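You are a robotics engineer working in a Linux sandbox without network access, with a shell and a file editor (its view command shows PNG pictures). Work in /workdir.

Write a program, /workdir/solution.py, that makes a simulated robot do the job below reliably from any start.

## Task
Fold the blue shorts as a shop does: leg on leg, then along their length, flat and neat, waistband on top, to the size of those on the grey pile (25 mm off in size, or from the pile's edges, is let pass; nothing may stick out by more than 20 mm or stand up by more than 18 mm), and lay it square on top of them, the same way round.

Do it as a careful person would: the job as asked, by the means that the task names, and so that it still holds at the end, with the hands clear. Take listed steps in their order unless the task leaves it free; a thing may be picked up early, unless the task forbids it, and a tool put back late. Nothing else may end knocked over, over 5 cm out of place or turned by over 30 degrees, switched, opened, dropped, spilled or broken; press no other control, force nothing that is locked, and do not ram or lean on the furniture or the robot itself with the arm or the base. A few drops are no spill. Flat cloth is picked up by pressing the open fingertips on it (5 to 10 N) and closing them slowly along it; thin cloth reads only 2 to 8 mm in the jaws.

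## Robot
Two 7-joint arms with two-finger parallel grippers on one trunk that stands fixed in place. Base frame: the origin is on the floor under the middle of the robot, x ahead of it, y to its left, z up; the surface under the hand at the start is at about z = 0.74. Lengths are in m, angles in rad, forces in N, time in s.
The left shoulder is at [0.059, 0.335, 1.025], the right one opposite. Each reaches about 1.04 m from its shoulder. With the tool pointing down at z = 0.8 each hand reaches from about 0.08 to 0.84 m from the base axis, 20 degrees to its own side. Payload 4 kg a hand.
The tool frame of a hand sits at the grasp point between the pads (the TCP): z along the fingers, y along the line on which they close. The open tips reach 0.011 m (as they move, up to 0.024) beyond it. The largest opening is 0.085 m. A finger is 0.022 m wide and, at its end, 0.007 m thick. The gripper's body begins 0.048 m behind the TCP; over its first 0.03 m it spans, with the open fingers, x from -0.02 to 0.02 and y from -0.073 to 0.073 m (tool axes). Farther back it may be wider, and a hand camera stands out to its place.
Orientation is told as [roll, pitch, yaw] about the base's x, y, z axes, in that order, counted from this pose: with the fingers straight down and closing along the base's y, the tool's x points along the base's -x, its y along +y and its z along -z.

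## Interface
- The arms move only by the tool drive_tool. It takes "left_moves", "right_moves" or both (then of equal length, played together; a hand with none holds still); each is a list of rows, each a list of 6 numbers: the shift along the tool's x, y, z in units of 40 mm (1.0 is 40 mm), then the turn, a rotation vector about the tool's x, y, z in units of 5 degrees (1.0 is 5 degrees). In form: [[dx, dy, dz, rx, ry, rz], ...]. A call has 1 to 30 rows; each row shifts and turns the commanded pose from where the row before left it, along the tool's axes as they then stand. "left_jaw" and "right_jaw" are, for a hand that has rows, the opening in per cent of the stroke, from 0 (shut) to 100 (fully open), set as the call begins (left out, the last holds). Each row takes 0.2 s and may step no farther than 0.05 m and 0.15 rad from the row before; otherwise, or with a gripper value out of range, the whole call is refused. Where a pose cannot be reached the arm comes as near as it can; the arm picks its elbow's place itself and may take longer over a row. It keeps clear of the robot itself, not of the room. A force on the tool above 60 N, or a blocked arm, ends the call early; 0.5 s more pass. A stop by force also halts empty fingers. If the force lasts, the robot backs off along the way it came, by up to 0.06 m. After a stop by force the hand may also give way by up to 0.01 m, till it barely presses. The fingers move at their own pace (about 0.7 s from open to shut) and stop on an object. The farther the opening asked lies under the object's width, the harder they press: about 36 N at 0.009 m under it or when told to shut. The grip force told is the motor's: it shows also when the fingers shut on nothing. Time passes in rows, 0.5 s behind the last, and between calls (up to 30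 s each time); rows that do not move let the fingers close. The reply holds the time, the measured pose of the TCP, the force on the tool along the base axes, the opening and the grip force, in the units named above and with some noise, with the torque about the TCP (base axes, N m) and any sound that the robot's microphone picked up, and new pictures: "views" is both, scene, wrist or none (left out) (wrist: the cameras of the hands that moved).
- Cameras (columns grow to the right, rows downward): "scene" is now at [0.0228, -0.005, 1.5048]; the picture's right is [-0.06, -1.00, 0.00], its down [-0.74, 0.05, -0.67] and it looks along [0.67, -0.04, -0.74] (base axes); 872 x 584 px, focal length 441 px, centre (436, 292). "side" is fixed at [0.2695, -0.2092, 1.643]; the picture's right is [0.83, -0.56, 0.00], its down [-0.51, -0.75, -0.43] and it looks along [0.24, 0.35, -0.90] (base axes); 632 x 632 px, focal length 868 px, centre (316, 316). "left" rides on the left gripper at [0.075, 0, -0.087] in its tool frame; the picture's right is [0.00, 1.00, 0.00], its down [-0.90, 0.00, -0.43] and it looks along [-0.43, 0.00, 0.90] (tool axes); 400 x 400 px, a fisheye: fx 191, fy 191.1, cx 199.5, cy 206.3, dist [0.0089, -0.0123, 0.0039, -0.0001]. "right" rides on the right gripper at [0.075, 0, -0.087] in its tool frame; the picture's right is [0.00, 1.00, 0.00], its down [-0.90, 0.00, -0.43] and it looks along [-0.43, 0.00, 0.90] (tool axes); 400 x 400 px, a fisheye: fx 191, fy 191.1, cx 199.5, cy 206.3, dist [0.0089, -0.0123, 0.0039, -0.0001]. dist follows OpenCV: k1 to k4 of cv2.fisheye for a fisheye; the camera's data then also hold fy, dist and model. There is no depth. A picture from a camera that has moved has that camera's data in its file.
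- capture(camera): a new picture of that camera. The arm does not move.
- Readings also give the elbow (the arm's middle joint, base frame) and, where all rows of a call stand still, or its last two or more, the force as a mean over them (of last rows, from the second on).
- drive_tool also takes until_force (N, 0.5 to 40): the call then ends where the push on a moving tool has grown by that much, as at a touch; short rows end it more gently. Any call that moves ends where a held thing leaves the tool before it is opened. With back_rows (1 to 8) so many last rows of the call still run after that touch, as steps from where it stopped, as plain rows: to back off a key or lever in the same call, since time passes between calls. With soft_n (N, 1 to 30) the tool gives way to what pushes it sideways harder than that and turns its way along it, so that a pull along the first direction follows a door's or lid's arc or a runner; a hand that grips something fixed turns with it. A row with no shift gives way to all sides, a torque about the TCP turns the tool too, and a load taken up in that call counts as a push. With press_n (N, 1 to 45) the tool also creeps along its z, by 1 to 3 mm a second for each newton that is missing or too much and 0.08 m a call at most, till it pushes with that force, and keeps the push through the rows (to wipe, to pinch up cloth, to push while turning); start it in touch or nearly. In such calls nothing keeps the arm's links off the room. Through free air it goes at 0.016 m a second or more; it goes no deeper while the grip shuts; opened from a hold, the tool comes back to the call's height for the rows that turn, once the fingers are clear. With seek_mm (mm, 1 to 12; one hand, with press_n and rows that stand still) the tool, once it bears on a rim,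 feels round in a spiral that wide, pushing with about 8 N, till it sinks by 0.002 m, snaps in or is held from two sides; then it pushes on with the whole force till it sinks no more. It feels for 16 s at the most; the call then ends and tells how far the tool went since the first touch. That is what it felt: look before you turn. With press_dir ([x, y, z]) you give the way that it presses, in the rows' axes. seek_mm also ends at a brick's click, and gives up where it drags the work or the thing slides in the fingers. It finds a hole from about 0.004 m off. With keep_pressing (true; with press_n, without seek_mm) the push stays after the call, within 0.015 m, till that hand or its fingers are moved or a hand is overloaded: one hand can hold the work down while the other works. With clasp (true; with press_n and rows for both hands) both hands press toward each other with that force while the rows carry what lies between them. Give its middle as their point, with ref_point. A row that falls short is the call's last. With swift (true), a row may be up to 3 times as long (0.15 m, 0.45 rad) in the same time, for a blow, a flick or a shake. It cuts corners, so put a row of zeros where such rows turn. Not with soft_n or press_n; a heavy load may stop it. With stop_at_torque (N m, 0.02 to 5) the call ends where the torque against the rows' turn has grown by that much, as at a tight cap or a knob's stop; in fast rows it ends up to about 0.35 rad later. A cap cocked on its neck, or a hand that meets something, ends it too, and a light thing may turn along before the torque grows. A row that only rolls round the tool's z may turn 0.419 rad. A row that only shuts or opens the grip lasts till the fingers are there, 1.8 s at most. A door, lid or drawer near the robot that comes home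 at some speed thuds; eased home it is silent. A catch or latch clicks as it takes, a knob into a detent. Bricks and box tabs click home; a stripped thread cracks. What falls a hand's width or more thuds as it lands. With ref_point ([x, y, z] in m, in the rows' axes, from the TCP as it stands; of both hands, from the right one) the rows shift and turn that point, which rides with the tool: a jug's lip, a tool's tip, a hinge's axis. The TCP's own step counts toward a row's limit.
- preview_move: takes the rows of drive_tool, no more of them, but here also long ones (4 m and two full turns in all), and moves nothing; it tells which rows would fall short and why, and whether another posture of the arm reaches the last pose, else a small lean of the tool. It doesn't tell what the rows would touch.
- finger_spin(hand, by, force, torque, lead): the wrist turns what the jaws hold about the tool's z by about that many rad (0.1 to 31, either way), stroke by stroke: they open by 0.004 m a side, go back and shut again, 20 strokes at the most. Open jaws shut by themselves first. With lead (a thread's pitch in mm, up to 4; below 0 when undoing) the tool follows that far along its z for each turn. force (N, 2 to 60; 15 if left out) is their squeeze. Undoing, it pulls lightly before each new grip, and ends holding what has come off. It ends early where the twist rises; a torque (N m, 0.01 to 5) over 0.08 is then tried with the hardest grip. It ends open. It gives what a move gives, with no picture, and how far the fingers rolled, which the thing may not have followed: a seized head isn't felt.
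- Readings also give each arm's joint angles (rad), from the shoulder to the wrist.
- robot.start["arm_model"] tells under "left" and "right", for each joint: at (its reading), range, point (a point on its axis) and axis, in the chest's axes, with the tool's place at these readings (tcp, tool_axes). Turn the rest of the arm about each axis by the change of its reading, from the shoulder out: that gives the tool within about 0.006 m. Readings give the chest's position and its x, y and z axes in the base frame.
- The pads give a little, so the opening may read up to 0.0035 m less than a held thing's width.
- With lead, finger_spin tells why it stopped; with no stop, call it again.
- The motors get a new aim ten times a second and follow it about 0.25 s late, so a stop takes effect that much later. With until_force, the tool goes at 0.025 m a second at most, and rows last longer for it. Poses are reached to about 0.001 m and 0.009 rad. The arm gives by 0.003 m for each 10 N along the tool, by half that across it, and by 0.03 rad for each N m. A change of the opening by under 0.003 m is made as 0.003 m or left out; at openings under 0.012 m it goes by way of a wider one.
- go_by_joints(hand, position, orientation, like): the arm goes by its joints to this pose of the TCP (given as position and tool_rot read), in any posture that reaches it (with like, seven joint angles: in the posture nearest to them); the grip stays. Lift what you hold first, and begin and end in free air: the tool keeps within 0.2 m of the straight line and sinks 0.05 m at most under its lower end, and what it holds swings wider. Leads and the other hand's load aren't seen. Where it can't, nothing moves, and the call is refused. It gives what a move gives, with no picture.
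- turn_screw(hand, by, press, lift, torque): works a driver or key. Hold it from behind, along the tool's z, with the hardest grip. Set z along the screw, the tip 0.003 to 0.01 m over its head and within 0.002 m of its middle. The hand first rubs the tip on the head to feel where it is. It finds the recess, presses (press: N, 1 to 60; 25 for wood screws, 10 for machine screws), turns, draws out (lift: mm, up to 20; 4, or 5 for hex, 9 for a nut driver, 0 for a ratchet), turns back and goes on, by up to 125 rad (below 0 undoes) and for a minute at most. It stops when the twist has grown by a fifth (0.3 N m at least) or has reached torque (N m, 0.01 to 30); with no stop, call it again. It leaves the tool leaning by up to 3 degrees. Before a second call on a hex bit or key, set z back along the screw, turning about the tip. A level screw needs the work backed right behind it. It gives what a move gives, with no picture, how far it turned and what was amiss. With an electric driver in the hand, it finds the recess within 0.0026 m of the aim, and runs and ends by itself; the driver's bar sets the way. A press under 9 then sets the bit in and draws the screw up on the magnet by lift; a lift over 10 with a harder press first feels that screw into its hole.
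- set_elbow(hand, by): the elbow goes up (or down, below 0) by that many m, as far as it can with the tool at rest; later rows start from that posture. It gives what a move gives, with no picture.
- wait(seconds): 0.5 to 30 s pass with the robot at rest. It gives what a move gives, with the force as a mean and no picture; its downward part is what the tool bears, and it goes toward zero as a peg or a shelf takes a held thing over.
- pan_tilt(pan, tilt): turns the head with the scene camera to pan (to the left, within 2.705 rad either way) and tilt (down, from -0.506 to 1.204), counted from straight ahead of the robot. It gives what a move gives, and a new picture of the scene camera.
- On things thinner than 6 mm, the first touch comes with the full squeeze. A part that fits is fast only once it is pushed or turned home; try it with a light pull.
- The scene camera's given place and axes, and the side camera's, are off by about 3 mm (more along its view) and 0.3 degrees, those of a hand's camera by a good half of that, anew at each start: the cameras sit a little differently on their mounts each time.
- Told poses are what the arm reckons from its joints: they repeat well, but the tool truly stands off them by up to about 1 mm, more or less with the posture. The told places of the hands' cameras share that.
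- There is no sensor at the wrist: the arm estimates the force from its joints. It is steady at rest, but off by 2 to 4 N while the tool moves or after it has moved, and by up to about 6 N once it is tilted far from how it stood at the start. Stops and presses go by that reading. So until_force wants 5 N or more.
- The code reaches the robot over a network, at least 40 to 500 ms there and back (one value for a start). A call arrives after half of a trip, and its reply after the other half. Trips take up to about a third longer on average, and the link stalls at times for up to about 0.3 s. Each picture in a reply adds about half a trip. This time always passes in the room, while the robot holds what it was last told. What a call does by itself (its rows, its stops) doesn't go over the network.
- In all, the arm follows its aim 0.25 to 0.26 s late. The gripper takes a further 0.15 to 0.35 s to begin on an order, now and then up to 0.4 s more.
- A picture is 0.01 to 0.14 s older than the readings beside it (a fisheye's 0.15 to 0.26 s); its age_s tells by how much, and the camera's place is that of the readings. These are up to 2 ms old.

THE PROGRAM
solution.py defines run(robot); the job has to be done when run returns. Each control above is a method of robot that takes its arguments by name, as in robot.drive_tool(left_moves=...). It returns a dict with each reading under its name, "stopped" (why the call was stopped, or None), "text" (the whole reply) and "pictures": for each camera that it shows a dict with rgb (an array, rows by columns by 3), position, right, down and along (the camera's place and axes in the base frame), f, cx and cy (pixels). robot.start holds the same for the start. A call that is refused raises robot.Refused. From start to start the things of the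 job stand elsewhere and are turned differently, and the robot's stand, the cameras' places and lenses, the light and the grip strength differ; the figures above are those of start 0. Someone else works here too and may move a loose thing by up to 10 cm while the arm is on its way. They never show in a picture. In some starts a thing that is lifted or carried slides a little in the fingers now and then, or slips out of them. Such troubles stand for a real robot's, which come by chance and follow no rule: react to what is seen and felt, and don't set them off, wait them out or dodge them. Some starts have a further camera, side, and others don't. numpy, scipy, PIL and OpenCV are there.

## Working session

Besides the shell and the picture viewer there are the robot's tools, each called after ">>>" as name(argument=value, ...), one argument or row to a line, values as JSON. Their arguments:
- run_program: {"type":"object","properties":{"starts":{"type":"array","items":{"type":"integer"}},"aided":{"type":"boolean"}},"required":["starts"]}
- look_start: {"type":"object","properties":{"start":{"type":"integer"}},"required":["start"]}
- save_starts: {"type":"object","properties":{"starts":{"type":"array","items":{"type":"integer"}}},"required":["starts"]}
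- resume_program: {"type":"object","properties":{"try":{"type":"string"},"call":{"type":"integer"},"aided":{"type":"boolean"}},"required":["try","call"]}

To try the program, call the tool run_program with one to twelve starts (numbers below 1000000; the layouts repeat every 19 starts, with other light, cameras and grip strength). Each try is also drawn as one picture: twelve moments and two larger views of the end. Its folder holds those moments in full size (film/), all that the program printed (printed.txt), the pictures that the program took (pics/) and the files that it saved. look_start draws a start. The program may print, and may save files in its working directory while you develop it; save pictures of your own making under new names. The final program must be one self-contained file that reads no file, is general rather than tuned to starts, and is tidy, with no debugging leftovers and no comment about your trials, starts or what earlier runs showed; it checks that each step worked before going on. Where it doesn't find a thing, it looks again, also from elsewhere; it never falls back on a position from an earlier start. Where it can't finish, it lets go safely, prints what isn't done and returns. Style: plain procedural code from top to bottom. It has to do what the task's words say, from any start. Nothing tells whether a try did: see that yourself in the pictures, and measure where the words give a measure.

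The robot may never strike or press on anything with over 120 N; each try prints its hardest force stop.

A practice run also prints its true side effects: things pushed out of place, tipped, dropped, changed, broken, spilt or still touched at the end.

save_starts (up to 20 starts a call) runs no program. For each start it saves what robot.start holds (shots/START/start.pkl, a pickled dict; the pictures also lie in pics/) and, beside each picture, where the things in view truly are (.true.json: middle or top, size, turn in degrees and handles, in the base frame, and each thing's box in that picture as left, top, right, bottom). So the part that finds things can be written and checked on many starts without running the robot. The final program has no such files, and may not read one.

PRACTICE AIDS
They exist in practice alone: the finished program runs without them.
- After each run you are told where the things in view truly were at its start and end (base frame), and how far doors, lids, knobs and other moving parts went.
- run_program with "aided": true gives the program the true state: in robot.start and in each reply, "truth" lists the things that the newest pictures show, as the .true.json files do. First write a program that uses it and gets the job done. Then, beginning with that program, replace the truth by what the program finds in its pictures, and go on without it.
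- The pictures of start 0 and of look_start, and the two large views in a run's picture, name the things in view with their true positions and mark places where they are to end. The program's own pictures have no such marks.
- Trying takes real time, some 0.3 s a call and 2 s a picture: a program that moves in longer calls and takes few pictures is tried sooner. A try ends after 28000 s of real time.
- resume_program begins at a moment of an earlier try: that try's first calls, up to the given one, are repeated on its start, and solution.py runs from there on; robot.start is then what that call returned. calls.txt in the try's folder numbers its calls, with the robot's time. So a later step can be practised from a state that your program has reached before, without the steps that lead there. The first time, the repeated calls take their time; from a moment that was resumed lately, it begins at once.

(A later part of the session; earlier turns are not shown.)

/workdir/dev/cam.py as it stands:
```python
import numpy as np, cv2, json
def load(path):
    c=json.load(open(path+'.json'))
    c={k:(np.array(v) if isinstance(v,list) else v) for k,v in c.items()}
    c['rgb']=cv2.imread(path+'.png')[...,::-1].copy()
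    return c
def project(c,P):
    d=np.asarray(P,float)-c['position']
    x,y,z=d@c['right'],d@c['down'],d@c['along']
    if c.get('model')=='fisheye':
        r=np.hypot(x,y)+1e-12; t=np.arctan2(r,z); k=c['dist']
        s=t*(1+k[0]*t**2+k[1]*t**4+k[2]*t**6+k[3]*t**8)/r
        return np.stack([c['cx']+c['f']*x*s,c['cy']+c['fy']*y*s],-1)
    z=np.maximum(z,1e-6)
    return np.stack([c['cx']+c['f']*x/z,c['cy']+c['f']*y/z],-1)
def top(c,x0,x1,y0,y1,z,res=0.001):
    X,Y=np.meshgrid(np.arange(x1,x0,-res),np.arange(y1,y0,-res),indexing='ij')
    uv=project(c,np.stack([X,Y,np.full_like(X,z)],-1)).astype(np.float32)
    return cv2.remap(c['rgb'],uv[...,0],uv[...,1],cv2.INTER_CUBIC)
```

View /workdir/dev/v.png

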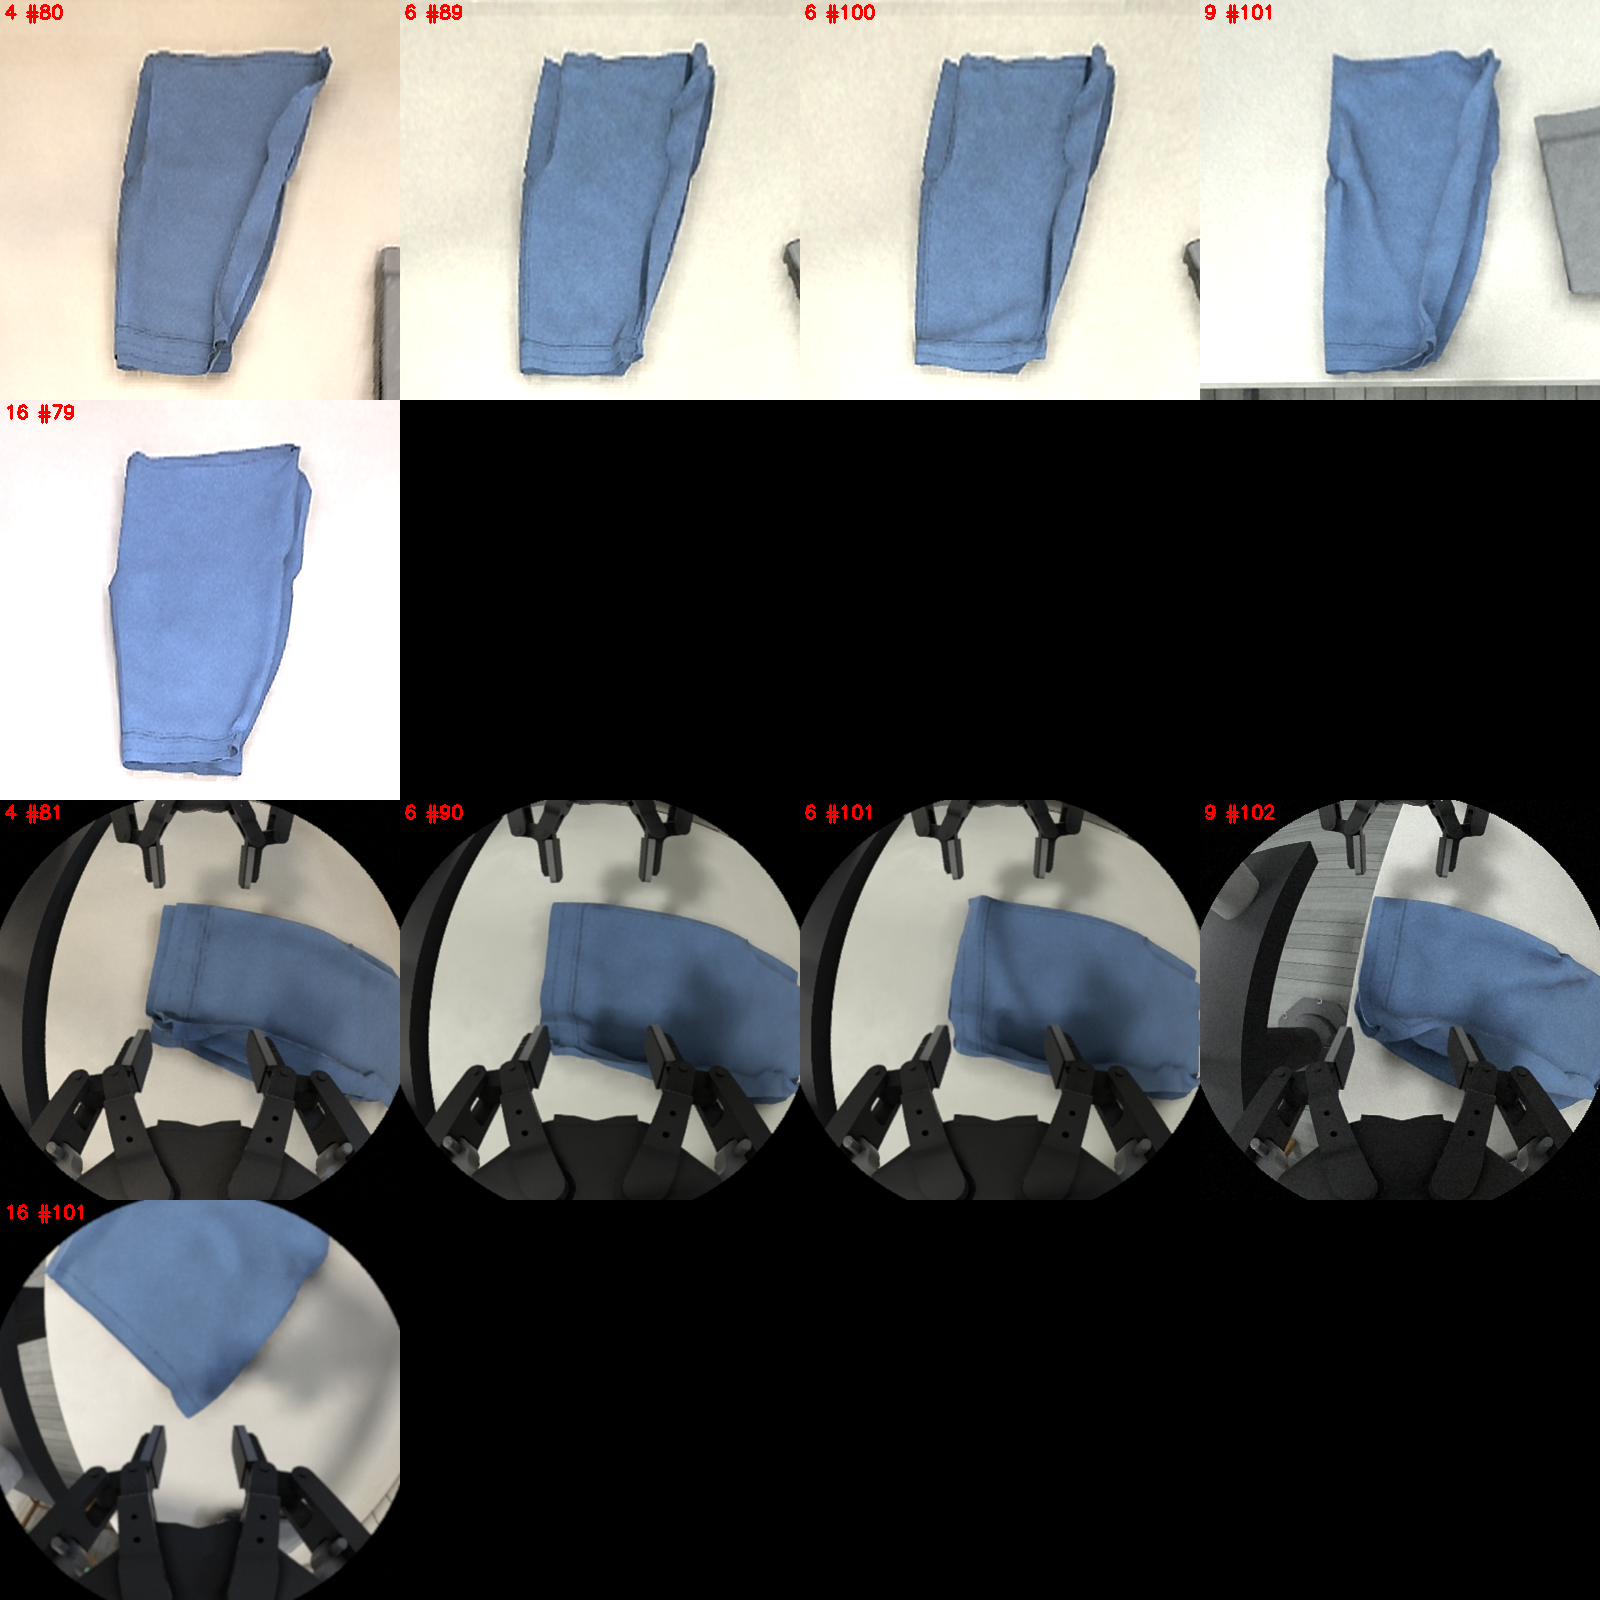

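```bash
cd /workdir; for r in 014 015 016; do echo == $r; grep -E "TRUTH|HALF|FOLDED|RESULT" runs/${r}_start0/log.txt | cut -c1-150 | uniq -f2 | head -20; done; sed -n '/^def fold_legs/,/^def fold_length/p' runs/014_start0/solution.py; PX=330 COLS=5 python3 dev/seq.py 016_start0 scene,left,right 0 99
```

```text
== 014
[0|158.8| 672]    TRUTH 0.777 0.47 [[0.789, -0.185, 0.755], [0.809, -0.224, 0.742], [0.365, -0.056, 0.76], [0.38, -0.064, 0.758]] [0.391, 0.081, 0.746
[0|158.8| 672] HALF [0.368, 0.093, -0.014] 0.921
[1|161.6| 677]    TRUTH 0.777 0.47 [[0.789, -0.185, 0.755], [0.809, -0.224, 0.742], [0.365, -0.056, 0.76], [0.38, -0.064, 0.758]] [0.391, 0.081, 0.746
[3|164.1| 689]    TRUTH 0.777 0.47 [[0.789, -0.185, 0.755], [0.809, -0.224, 0.742], [0.366, -0.056, 0.76], [0.38, -0.063, 0.757]] [0.391, 0.081, 0.746
[4|165.2| 699]    TRUTH 0.777 0.47 [[0.789, -0.185, 0.755], [0.809, -0.224, 0.742], [0.371, -0.057, 0.765], [0.382, -0.062, 0.761]] [0.391, 0.081, 0.7
[5|166.8| 710]    TRUTH 0.78 0.46 [[0.789, -0.185, 0.755], [0.809, -0.224, 0.742], [0.381, -0.056, 0.768], [0.392, -0.059, 0.771]] [0.391, 0.079, 0.74
[6|168.4| 722]    TRUTH 0.782 0.46 [[0.789, -0.185, 0.755], [0.809, -0.224, 0.742], [0.391, -0.057, 0.776], [0.394, -0.062, 0.775]] [0.391, 0.077, 0.7
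[7|170.0| 738]    TRUTH 0.783 0.46 [[0.789, -0.185, 0.755], [0.809, -0.224, 0.742], [0.394, -0.058, 0.781], [0.398, -0.064, 0.776]] [0.391, 0.075, 0.7
[8|172.4| 762]    TRUTH 0.838 0.42 [[0.789, -0.185, 0.755], [0.809, -0.224, 0.742], [0.435, -0.088, 0.816], [0.434, -0.087, 0.806]] [0.418, 0.002, 0.7
[9|175.1| 784]    TRUTH 0.838 0.42 [[0.789, -0.185, 0.755], [0.809, -0.224, 0.742], [0.435, -0.087, 0.815], [0.434, -0.086, 0.806]] [0.418, 0.002, 0.7
== 015
[0|158.8|  12]    TRUTH 0.777 0.47 [[0.789, -0.185, 0.755], [0.809, -0.224, 0.742], [0.365, -0.056, 0.76], [0.38, -0.064, 0.758]] [0.391, 0.081, 0.746
[0|158.8|  12] HALF [0.368, 0.093, -0.013] 0.929
[1|161.8|  19]    TRUTH 0.777 0.47 [[0.789, -0.185, 0.755], [0.809, -0.224, 0.742], [0.365, -0.056, 0.76], [0.38, -0.064, 0.758]] [0.391, 0.081, 0.746
[3|164.6|  46]    TRUTH 0.777 0.47 [[0.789, -0.185, 0.755], [0.809, -0.224, 0.742], [0.366, -0.057, 0.76], [0.379, -0.064, 0.757]] [0.392, 0.082, 0.74
[4|166.3|  73]    TRUTH 0.777 0.47 [[0.789, -0.184, 0.755], [0.809, -0.224, 0.742], [0.369, -0.057, 0.763], [0.38, -0.063, 0.76]] [0.394, 0.083, 0.748
[5|168.0| 100]    TRUTH 0.776 0.46 [[0.79, -0.18, 0.754], [0.809, -0.224, 0.742], [0.374, -0.056, 0.766], [0.382, -0.062, 0.766]] [0.399, 0.08, 0.759]
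[6|169.7| 128]    TRUTH 0.781 0.45 [[0.79, -0.18, 0.754], [0.809, -0.224, 0.742], [0.389, -0.057, 0.772], [0.391, -0.06, 0.77]] [0.412, 0.081, 0.768] 
[7|170.9| 145]    TRUTH 0.781 0.45 [[0.79, -0.18, 0.754], [0.809, -0.224, 0.742], [0.395, -0.057, 0.772], [0.398, -0.059, 0.77]] [0.413, 0.08, 0.768] 
[8|173.8| 185]    TRUTH 0.955 0.36 [[0.717, -0.157, 0.754], [0.739, -0.2, 0.742], [0.408, -0.059, 0.947], [0.41, -0.061, 0.944]] [0.42, 0.081, 0.931] 
[9|177.7| 232]    TRUTH 0.797 0.26 [[0.72, -0.16, 0.755], [0.739, -0.2, 0.742], [0.771, -0.063, 0.79], [0.773, -0.066, 0.785]] [0.764, 0.076, 0.782] [
[13|187.9| 265]    TRUTH 0.785 0.3 [[0.72, -0.16, 0.755], [0.739, -0.2, 0.742], [0.825, -0.069, 0.757], [0.828, -0.063, 0.754]] [0.81, 0.081, 0.75] [[
[13|187.9| 265] FOLDED [0.695, -0.06, -0.027] 0.805 0.067 [-0.136, -0.141] [0.134, 0.154] [0.154, 0.425] 0.095
[14|190.8| 270]    TRUTH 0.785 0.3 [[0.72, -0.16, 0.755], [0.739, -0.2, 0.742], [0.825, -0.069, 0.757], [0.828, -0.063, 0.754]] [0.81, 0.081, 0.75] [[
[16|193.3| 288]    TRUTH 0.781 0.3 [[0.721, -0.161, 0.755], [0.739, -0.2, 0.742], [0.825, -0.069, 0.757], [0.828, -0.063, 0.754]] [0.811, 0.081, 0.75]
[17|195.0| 305]    TRUTH 0.781 0.29 [[0.721, -0.16, 0.755], [0.739, -0.2, 0.742], [0.824, -0.068, 0.756], [0.827, -0.062, 0.754]] [0.808, 0.082, 0.75]
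[18|196.8| 323]    TRUTH 0.784 0.29 [[0.722, -0.16, 0.755], [0.74, -0.2, 0.742], [0.824, -0.068, 0.756], [0.827, -0.062, 0.754]] [0.809, 0.082, 0.75] 
[19|198.5| 339]    TRUTH 0.785 0.28 [[0.725, -0.159, 0.755], [0.744, -0.199, 0.742], [0.822, -0.07, 0.756], [0.826, -0.062, 0.754]] [0.808, 0.082, 0.7
[20|200.7| 360]    TRUTH 0.787 0.27 [[0.726, -0.159, 0.755], [0.745, -0.199, 0.742], [0.82, -0.071, 0.756], [0.824, -0.063, 0.754]] [0.807, 0.081, 0.7
[21|204.6| 401]    TRUTH 1.085 0.1 [[0.802, -0.161, 0.908], [0.761, -0.203, 0.881], [0.818, -0.072, 0.834], [0.809, -0.058, 0.827]] [0.834, 0.076, 0.8
[22|208.4| 439]    TRUTH 1.082 0.1 [[0.705, -0.58, 0.909], [0.665, -0.623, 0.88], [0.72, -0.488, 0.837], [0.707, -0.474, 0.829]] [0.757, -0.352, 0.869
== 016
[0|158.8|  10]    TRUTH 0.777 0.47 [[0.789, -0.185, 0.755], [0.809, -0.224, 0.742], [0.365, -0.056, 0.76], [0.38, -0.064, 0.758]] [0.391, 0.081, 0.746
[0|158.8|  10] HALF [0.368, 0.093, -0.013] 0.929
[1|161.8|  14]    TRUTH 0.777 0.47 [[0.789, -0.185, 0.755], [0.809, -0.224, 0.742], [0.365, -0.056, 0.76], [0.38, -0.064, 0.758]] [0.391, 0.081, 0.746
[3|164.5|  34]    TRUTH 0.777 0.47 [[0.789, -0.185, 0.755], [0.809, -0.224, 0.742], [0.366, -0.057, 0.761], [0.38, -0.064, 0.757]] [0.392, 0.081, 0.74
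[4|165.7|  48]    TRUTH 0.776 0.47 [[0.789, -0.184, 0.754], [0.809, -0.224, 0.742], [0.37, -0.057, 0.764], [0.381, -0.064, 0.76]] [0.394, 0.083, 0.747
[5|167.4|  71]    TRUTH 0.776 0.46 [[0.79, -0.181, 0.754], [0.809, -0.224, 0.742], [0.376, -0.056, 0.767], [0.384, -0.063, 0.765]] [0.403, 0.08, 0.76]
[6|169.4|  95]    TRUTH 0.779 0.45 [[0.79, -0.181, 0.754], [0.809, -0.224, 0.742], [0.387, -0.057, 0.772], [0.391, -0.063, 0.769]] [0.407, 0.081, 0.76
[7|171.5| 118]    TRUTH 0.78 0.45 [[0.79, -0.181, 0.754], [0.809, -0.224, 0.742], [0.394, -0.056, 0.773], [0.397, -0.063, 0.768]] [0.412, 0.081, 0.767
[8|175.1| 155]    TRUTH 0.989 0.33 [[0.685, -0.145, 0.754], [0.708, -0.186, 0.742], [0.413, -0.058, 0.981], [0.413, -0.064, 0.975]] [0.416, 0.08, 0.97
[9|178.8| 194]    TRUTH 0.797 0.27 [[0.692, -0.149, 0.756], [0.709, -0.187, 0.742], [0.77, -0.062, 0.791], [0.772, -0.068, 0.785]] [0.764, 0.076, 0.78
[13|189.5| 264]    TRUTH 0.781 0.31 [[0.691, -0.149, 0.756], [0.709, -0.187, 0.742], [0.816, -0.074, 0.755], [0.815, -0.07, 0.753]] [0.808, 0.077, 0.7
[13|189.5| 264] FOLDED [0.676, -0.059, -0.07] 0.696 0.067 [-0.143, -0.127] [0.143, 0.157] [0.135, 0.424] 0.052
[14|191.8| 267]    TRUTH 0.781 0.31 [[0.691, -0.149, 0.756], [0.709, -0.187, 0.742], [0.816, -0.074, 0.755], [0.815, -0.07, 0.753]] [0.808, 0.077, 0.7
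[17|195.8| 286]    TRUTH 0.781 0.3 [[0.691, -0.149, 0.756], [0.709, -0.187, 0.742], [0.816, -0.074, 0.755], [0.815, -0.07, 0.753]] [0.808, 0.077, 0.75
[18|197.5| 296]    TRUTH 0.781 0.3 [[0.692, -0.15, 0.756], [0.71, -0.188, 0.742], [0.816, -0.074, 0.755], [0.816, -0.071, 0.753]] [0.808, 0.077, 0.75]
[19|199.1| 306]    TRUTH 0.781 0.3 [[0.697, -0.152, 0.756], [0.713, -0.19, 0.742], [0.818, -0.074, 0.755], [0.817, -0.07, 0.753]] [0.809, 0.077, 0.75]
[20|200.7| 317]    TRUTH 0.781 0.29 [[0.697, -0.152, 0.756], [0.713, -0.19, 0.742], [0.818, -0.074, 0.755], [0.817, -0.07, 0.753]] [0.809, 0.077, 0.75
[21|202.7| 335]    TRUTH 0.927 0.2 [[0.642, -0.12, 0.755], [0.623, -0.148, 0.741], [0.808, -0.076, 0.755], [0.807, -0.072, 0.753]] [0.79, 0.075, 0.749
[22|204.8| 350]    TRUTH 1.087 0.11 [[0.727, -0.092, 0.885], [0.689, -0.06, 0.854], [0.804, -0.101, 0.823], [0.792, -0.088, 0.816]] [0.766, 0.04, 0.81
[23|208.2| 381]    TRUTH 1.086 0.11 [[0.658, -0.513, 0.882], [0.617, -0.478, 0.857], [0.74, -0.524, 0.818], [0.727, -0.511, 0.811]] [0.726, -0.384, 0.
```

View /workdir/dev/v.png

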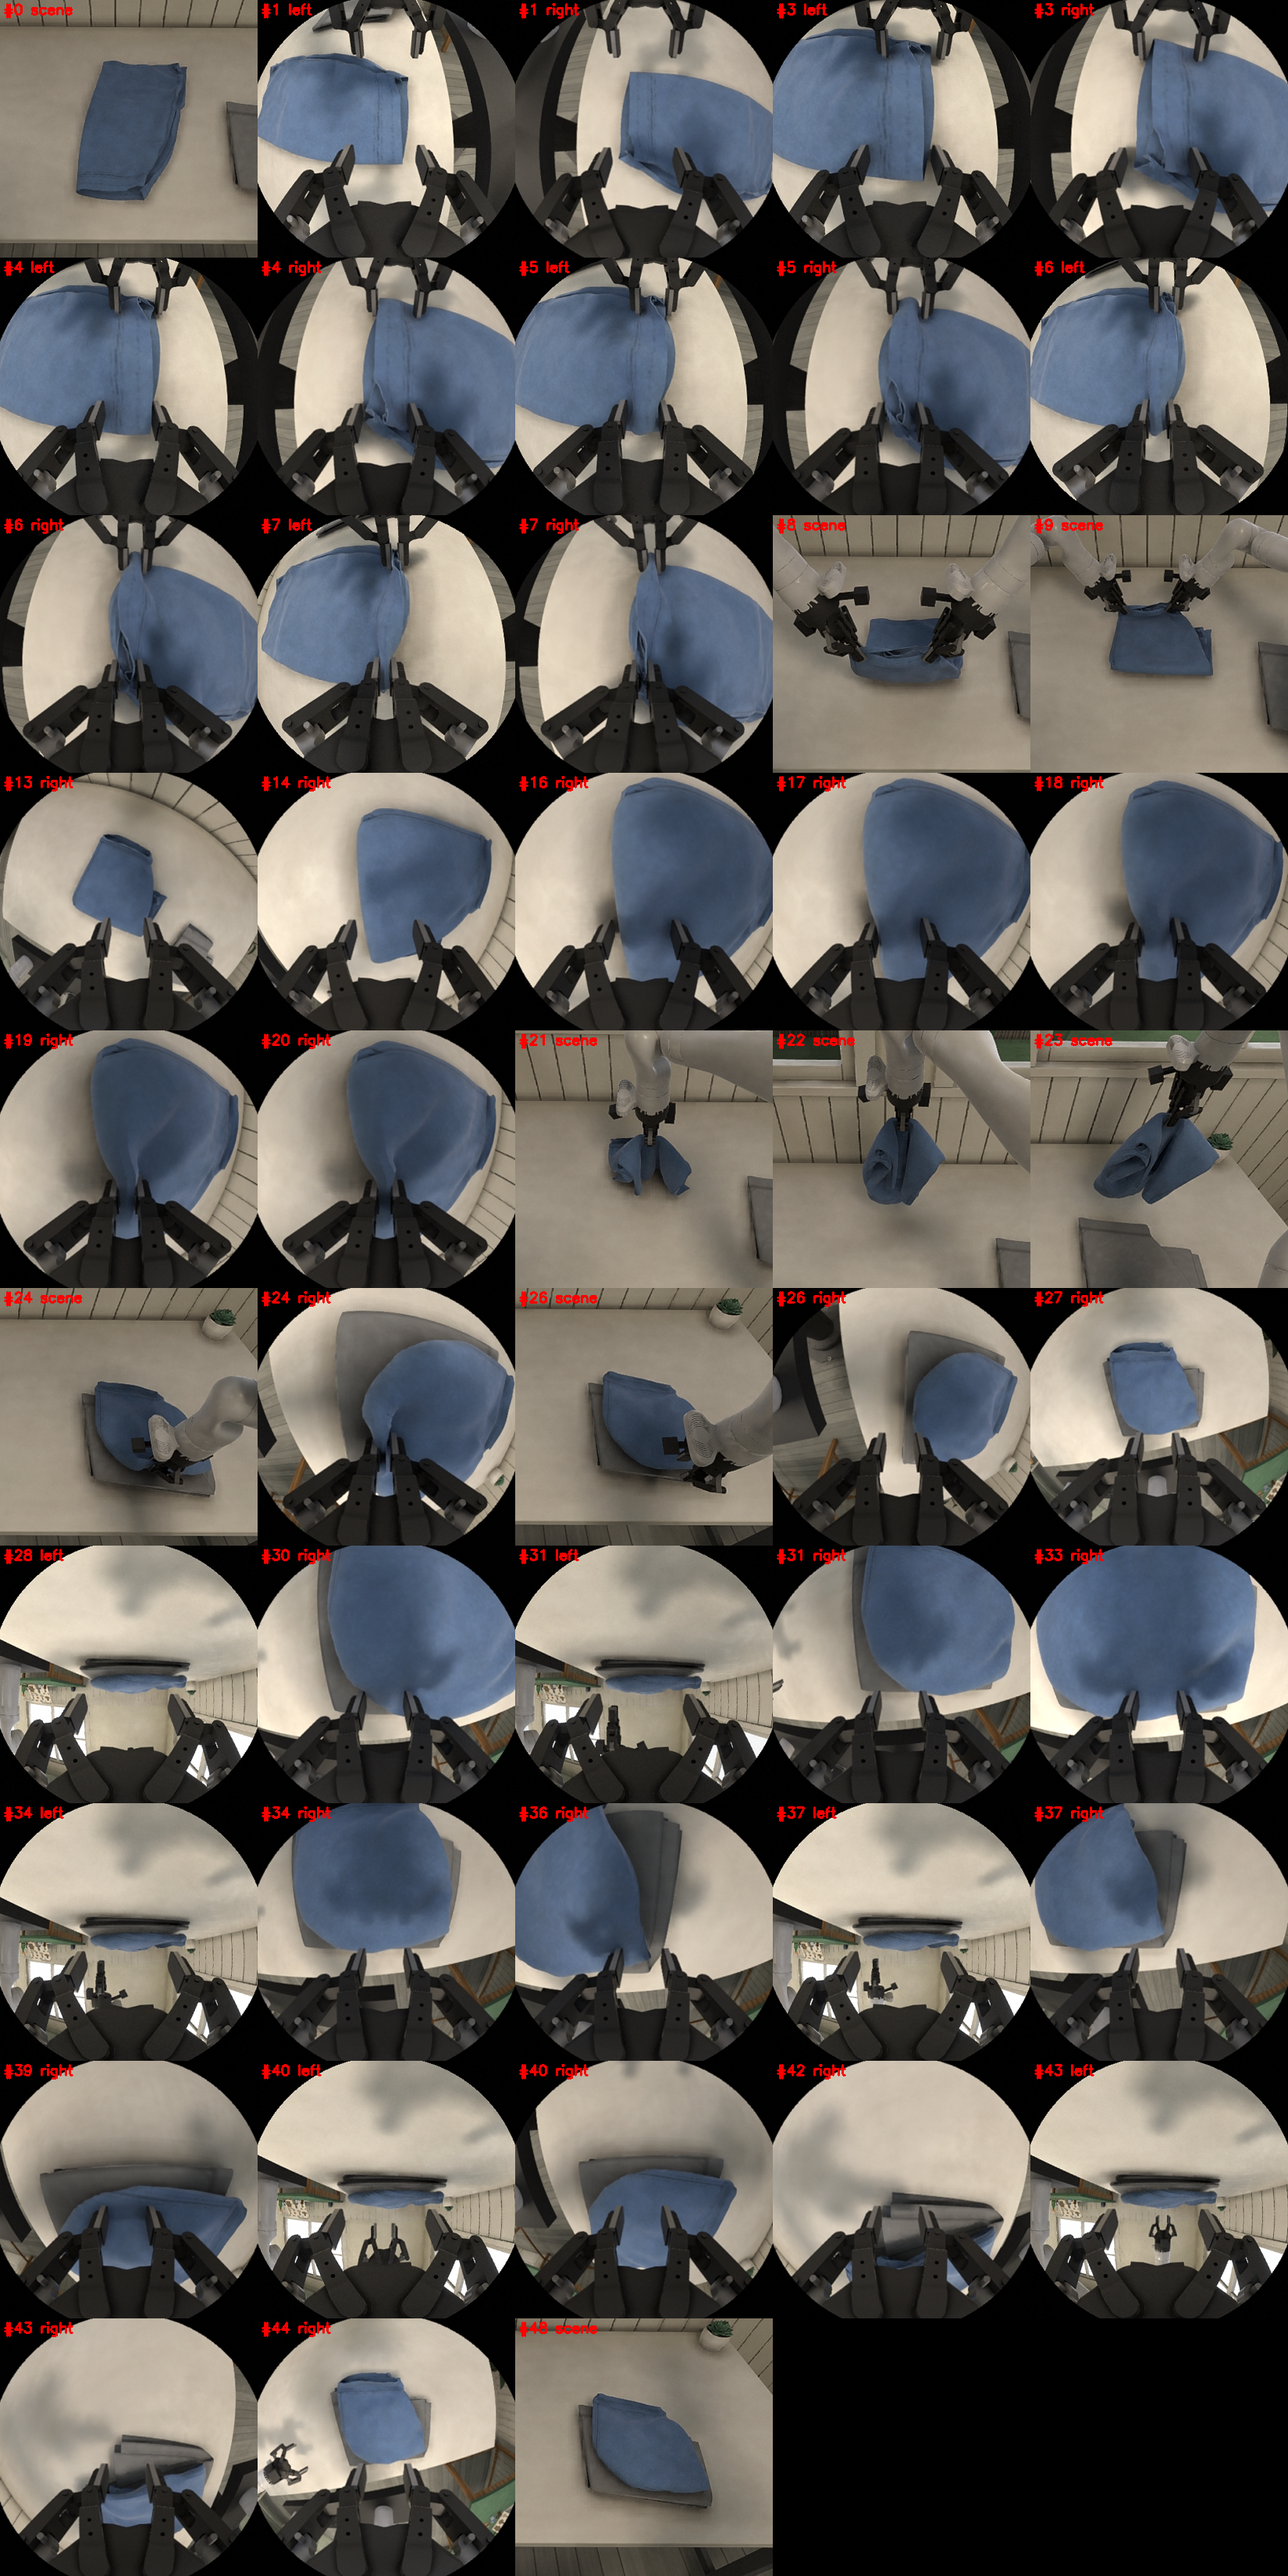

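```bash
cd /workdir; grep -l "HALF" runs/*/log.txt; sed -n '/^def fold_legs/,/^def fold_len/p' runs/013_start0/solution.py; sed -n '/^def let_go/,/^def /p' runs/013_start0/solution.py;  HALF=0.28 PX=360 python3 dev/stage.py 013 HALF scene 0
```

```text
runs/009_start0/log.txt
runs/009_start1/log.txt
runs/009_start18/log.txt
runs/009_start4/log.txt
runs/009_start5/log.txt
runs/009_start6/log.txt
runs/009_start7/log.txt
runs/011_start10/log.txt
runs/012_start0/log.txt
runs/012_start10/log.txt
runs/012_start11/log.txt
runs/012_start12/log.txt
runs/012_start13/log.txt
runs/012_start14/log.txt
runs/012_start17/log.txt
runs/012_start3/log.txt
runs/012_start4/log.txt
runs/012_start6/log.txt
runs/012_start7/log.txt
runs/012_start9/log.txt
runs/013_start0/log.txt
runs/013_start3/log.txt
runs/013_start6/log.txt
runs/013_start8/log.txt
runs/014_start0/log.txt
runs/015_start0/log.txt
runs/016_start0/log.txt
runs/017_start1/log.txt
runs/017_start10/log.txt
runs/017_start11/log.txt
runs/017_start12/log.txt
runs/017_start13/log.txt
runs/017_start14/log.txt
runs/017_start15/log.txt
runs/017_start16/log.txt
runs/017_start17/log.txt
runs/017_start3/log.txt
runs/017_start8/log.txt
runs/017_start9/log.txt
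runs/018_start16/log.txt
runs/018_start4/log.txt
runs/018_start6/log.txt
runs/018_start8/log.txt
runs/018_start9/log.txt
def fold_legs(robot, mask, pose):
    """Lay the left leg on the right: the left hand carries the waistband's end, the right hand the hem's."""
    out = {'left': pose[2] - np.pi / 2, 'right': pose[2] - 2.25}
    ends = {'left': tip('right')[:2] + 0.004 * heading(out['left']),
            'right': corner_near(mask, placed(SEAM[-1] * MIRROR, pose), out['right']) - 0.028 * heading(out['right'])}
    let_go(robot, ['right'], brush={'right': out['left']})
    hem = pose[2] + 2.25
    corner = corner_near(mask, placed(SEAM[-1], pose), hem)
    move(robot, {'right': [hand_pose('right', [*placed([-0.38, -0.05], pose), TABLE_Z + 0.13], pose[2] + 1, 0.7 * heading(pose[2] + 1.4))]}, speed=0.45)
    pinch_corners(robot, {'right': (corner, hem, hem + 0.45)}, 0.04, 0.016, 0.72)
    start, yaw, lean = {h: tip(h) for h in HANDS}, {h: AIM[h][5] for h in HANDS}, {h: AIM[h][3:5] for h in HANDS}

    def arc(h, s):
        radius = (ends[h] - start[h][:2]) / 2
        z = start[h][2] + (floor(ends[h]) + 0.02 - start[h][2]) * s + 0.75 * np.linalg.norm(radius) * np.sin(np.pi * s)
        p = [*(start[h][:2] + radius * (1 - np.cos(np.pi * s))), z]
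        return p, yaw[h] - wrap(2 * (yaw[h] - pose[2])) * s, lean[h] if h == 'left' else lean[h] * (1 - s) + 0.7 * np.sin(np.pi * s) * heading(pose[2] + np.pi / 2)

    move(robot, path(HANDS, arc, np.linspace(0.06, 1, 14)), speed=[0.15] + [0.24] * 11 + [0.15, 0.1])
    let_go(robot, HANDS, brush=out)


def fold_onto_pile(robot, pose):
    """Lift the halved shorts at the crotch, so that they fold over, and lay them on the pile with the legs under."""
    pictures = hand_views(robot, {'left': placed([-0.22, -0.1], pose), 'right': ROOM['pile'][:2] - on_table(0, max(0, ROOM['edge'] + 0.2))})
    pile = find_pile(pictures['right'])
    if pile is not None:
        ROOM['pile'] = pile
    mask = shorts_mask(pictures['left'], TABLE_Z + 0.01)
    pose, contrast = fit(mask, HALF, pose[2], 20)
    P = local(GRID[mask], pose)
    say('HALF', pose, contrast.mean(), area(mask), P.min(0), P.max(0))
    if contrast.mean() < 0.6:
        raise Lost('the legs do not lie on each other')
    width = V['w']
    grips = {'left': -0.03, 'right': P[abs(P[:, 0] + 0.277) < 0.01, 1].min() + V['inset']}
    tilt = {'left': 0.2, 'right': 0.}
    at = {h: placed([-0.277, y], pose) for h, y in grips.items()}
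    poses = {h: pinch_pose(h, p, floor(p) + 0.008, pose[2] - np.pi / 2, width, tilt[h]) for h, p in at.items()}
    hover(robot, poses, width)
    pinch(robot, poses, V['force'])
    high, low = PILE_Z + 0.277 - width / 2 + 0.02, PILE_Z + 0.02

    def laying(h, s, goal, extra):
        x = 0.137 + extra + (width / 2 - 0.274 - extra) * s
        p = [*placed([x, 0.155 + grips[h]], goal), low + (high - low) * (1 - s) ** 1.35]
        return fold_pose(h, p, goal[2], V['roll'] * s, tilt[h])

    for offset, extra in [(0, 0.07), (0, 0.05)] + [(d, 0.035) for d in np.arange(0, 0.5, 0.02)]:
        goal = np.array([*placed(offset * np.array([-0.2, 0.98]), ROOM['pile']), ROOM['pile'][2]])
        if all(laying(h, s, goal, extra) is not None for h in HANDS for s in (0, 0.1, 1)):
            break
    say('GOAL', goal, offset, extra)
    start = {h: tip(h) for h in HANDS}
    move(robot, {h: [fold_pose(h, [*start[h][:2], z], pose[2], 0, tilt[h]) for z in (start[h][2] + 0.04, high + 0.01)] for h in HANDS},
         speed=[0.1, 0.2], views='both')

    def carrying(h, s):
        p = start[h][:2] + (placed([0.137 + extra, 0.155 + grips[h]], goal) - start[h][:2]) * s
        return fold_pose(h, [*p, high + 0.01 * (1 - s ** 4)], pose[2] + wrap(goal[2] - pose[2]) * s, 0, tilt[h])

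    move(robot, {h: [carrying(h, s) for s in np.linspace(0.1, 1, 10)] for h in HANDS}, speed=[0.15] + [0.24] * 8 + [0.12], hold=2, views='both')
    move(robot, {h: [laying(h, s, goal, extra) for s in np.linspace(0.1, 1, 10)] for h in HANDS}, speed=[0.18] * 9 + [0.1], views='both')
    let_go(robot, HANDS, 0.03, brush={h: goal[2] + np.pi for h in HANDS})
    return goal, offset


def inspect(robot, goal):
    mask = shorts_mask(hand_views(robot, {'right': goal[:2]})['right'], PILE_Z + 0.008)
    pose, contrast = fit(mask, FOLDED, goal[2], 25)
    P = local(GRID[mask], ROOM['pile'])
    say('FOLDED', local(pose[:2], ROOM['pile']), pose[2] - ROOM['pile'][2], contrast.mean(), area(mask), P.min(0), P.max(0))
    return mask, pose


def pull_square(robot, mask, pose):
    """Draw the folded shorts the rest of the way onto the pile, by the edge of the legs."""
    P = local(GRID[mask], pose)
    grip = np.array([0.015, P[abs(P[:, 0] - 0.015) < 0.01, 1].min() + 0.03])
    p = placed(grip, pose)
    shift = placed(grip, ROOM['pile']) - p
    q = pinch_pose('right', p + shift, PILE_Z + 0.008, closing_along('right', p + shift, pose[2]), 0.04)
    poses = {'right': shifted(q, 0, -shift)}
    hover(robot, poses, 0.04)
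    if V['drag'] == 'pinch':
        pinch(robot, poses)
        move(robot, {'right': [shifted(AIM['right'], 0.008), shifted(AIM['right'], 0.008, shift)]}, speed=0.08, views='both')
        let_go(robot, ['right'])
    else:
        q = poses['right']
        move(robot, {'right': [shifted(q, 0.012), q]}, speed=[0.2, 0.08])
        drive(robot, still(['right'], 2), press_n=3)
        drive(robot, {'right': [shifted(AIM['right'], 0, shift * s) for s in np.linspace(0, 1, 16)[1:]]}, press_n=3, views='both')
        let_go(robot, ['right'])


def smooth(robot, pose):
    for p, out in (((-0.12, 0.125), np.pi), ((-0.12, -0.09), np.pi), ((0.115, -0.01), -0.8), ((0.02, -0.125), -1.3)):
        a, b = (placed(np.array(p) + k * heading(out), pose) for k in (-0.04, 0.04))
        p = placed(p, pose)
        yaw = closing_along('right', p, pose[2] + out)
        if V['smooth'] == 'pat':
            q = pinch_pose('right', p, PILE_Z + 0.02, yaw, 0.012)
            move(robot, {'right': [shifted(q, 0.05), q]}, speed=[0.35, 0.15], **jaws(['right'], 0.012))
            drive(robot, still(['right'], 2), press_n=6)
        else:
            qa, qb = (pinch_pose('right', c, PILE_Z + 0.017, yaw, 0.012) for c in (a, b))
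            move(robot, {'right': [shifted(qa, 0.05), qa, qb]}, speed=[0.35, 0.15, 0.1], **jaws(['right'], 0.012))
        move(robot, {'right': [shifted(AIM['right'], 0.06)]}, views='wrist')


def do_job(robot):
    wide = False
    for attempt in range(9):
        if STATE['t'] > 215: raise Done()
        try:
            park(robot)
            mask = shorts_mask(head_view(robot))
            pose, contrast = fit(mask, HIPS, ROOM['turn'], 35, 0.02)
            say('STATE', wide, area(mask), pose, contrast.mean())
            if contrast.mean() > 0.78 and area(mask) > 0.12:
                wide = False
                mask, pose = lay_flat(robot, mask, pose)
                fold_legs(robot, mask, pose)
                park(robot)
                goal, offset = fold_onto_pile(robot, pose)
                park(robot)
                head_view(robot)
                mask, pose = inspect(robot, goal)
                if offset:
                    pull_square(robot, mask, pose)
                    mask, pose = inspect(robot, ROOM['pile'])
                smooth(robot, pose)
                inspect(robot, ROOM['pile'])
                return park(robot)
            if wide and area(mask) > 0.085:
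                wide = False
                take_far_tip(robot, mask)
            else:
                wide = False
                draw_out(robot, mask, attempt)
            lay_wide(robot)
            wide = True
        except Lost as why:
            say('LOST', str(why))
            put_down(robot)


def run(robot):
    note(robot.start)
    i = [0, 4, 7, 8, 18, 6, 16, 11, 3, 10, 9, 13, 1, 5, 12, 14, 15, 17, 2].index(start_number() % 19)
    V.update(square=i % 3 != 2, w=(0.035, 0.05)[i % 2], force=(7, 10)[i // 2 % 2], inset=(0.03, 0.04)[i // 4 % 2], roll=(0, 0.8)[(i + i // 2) % 2],
             drag=('pinch', 'press')[i in (7, 9)], smooth=('pat', 'skim')[i // 3 % 2])
    try:
        survey(robot)
        do_job(robot)
    except (Done, Lost) as e:
        say('END', repr(e))
def let_go(robot, hands, width=0.04, brush=None):
    """Open and rise; with brush, first draw each hand that way, so that it lays the pinched bit down."""
    hands = list(hands)
    HELD.difference_update(hands)
    drive(robot, still(hands), **jaws(hands, width))
    ways = {}
    for h in hands:
        q = shifted(AIM[h], 0, 0.045 * heading(brush[h])) if brush else AIM[h]
        back = -0.04 * frame(q)[:, 2]
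        ways[h] = [q, shifted(q, back[2], back[:2]), shifted(q, back[2] + 0.05, back[:2])]
    move(robot, ways, speed=[0.1, 0.24, 0.24])


def tension():
```

```bash
cd /workdir; COLS=6 HALF=0.28 PX=300 python3 dev/stage.py 009 HALF scene 0; cp dev/v.png dev/v2.png; COLS=6 HALF=0.28 PX=300 python3 dev/stage.py 013 HALF left 0; python3 -c "
import cv2,numpy as np
ims=[cv2.imread('/workdir/dev/'+f) for f in ('v2.png','v.png')]
cv2.imwrite('/workdir/dev/v.png',np.vstack(ims))"; sed -n '/^def fold_legs/,/^def /p' runs/009_start0/solution.py
```

```text
(no output)
```

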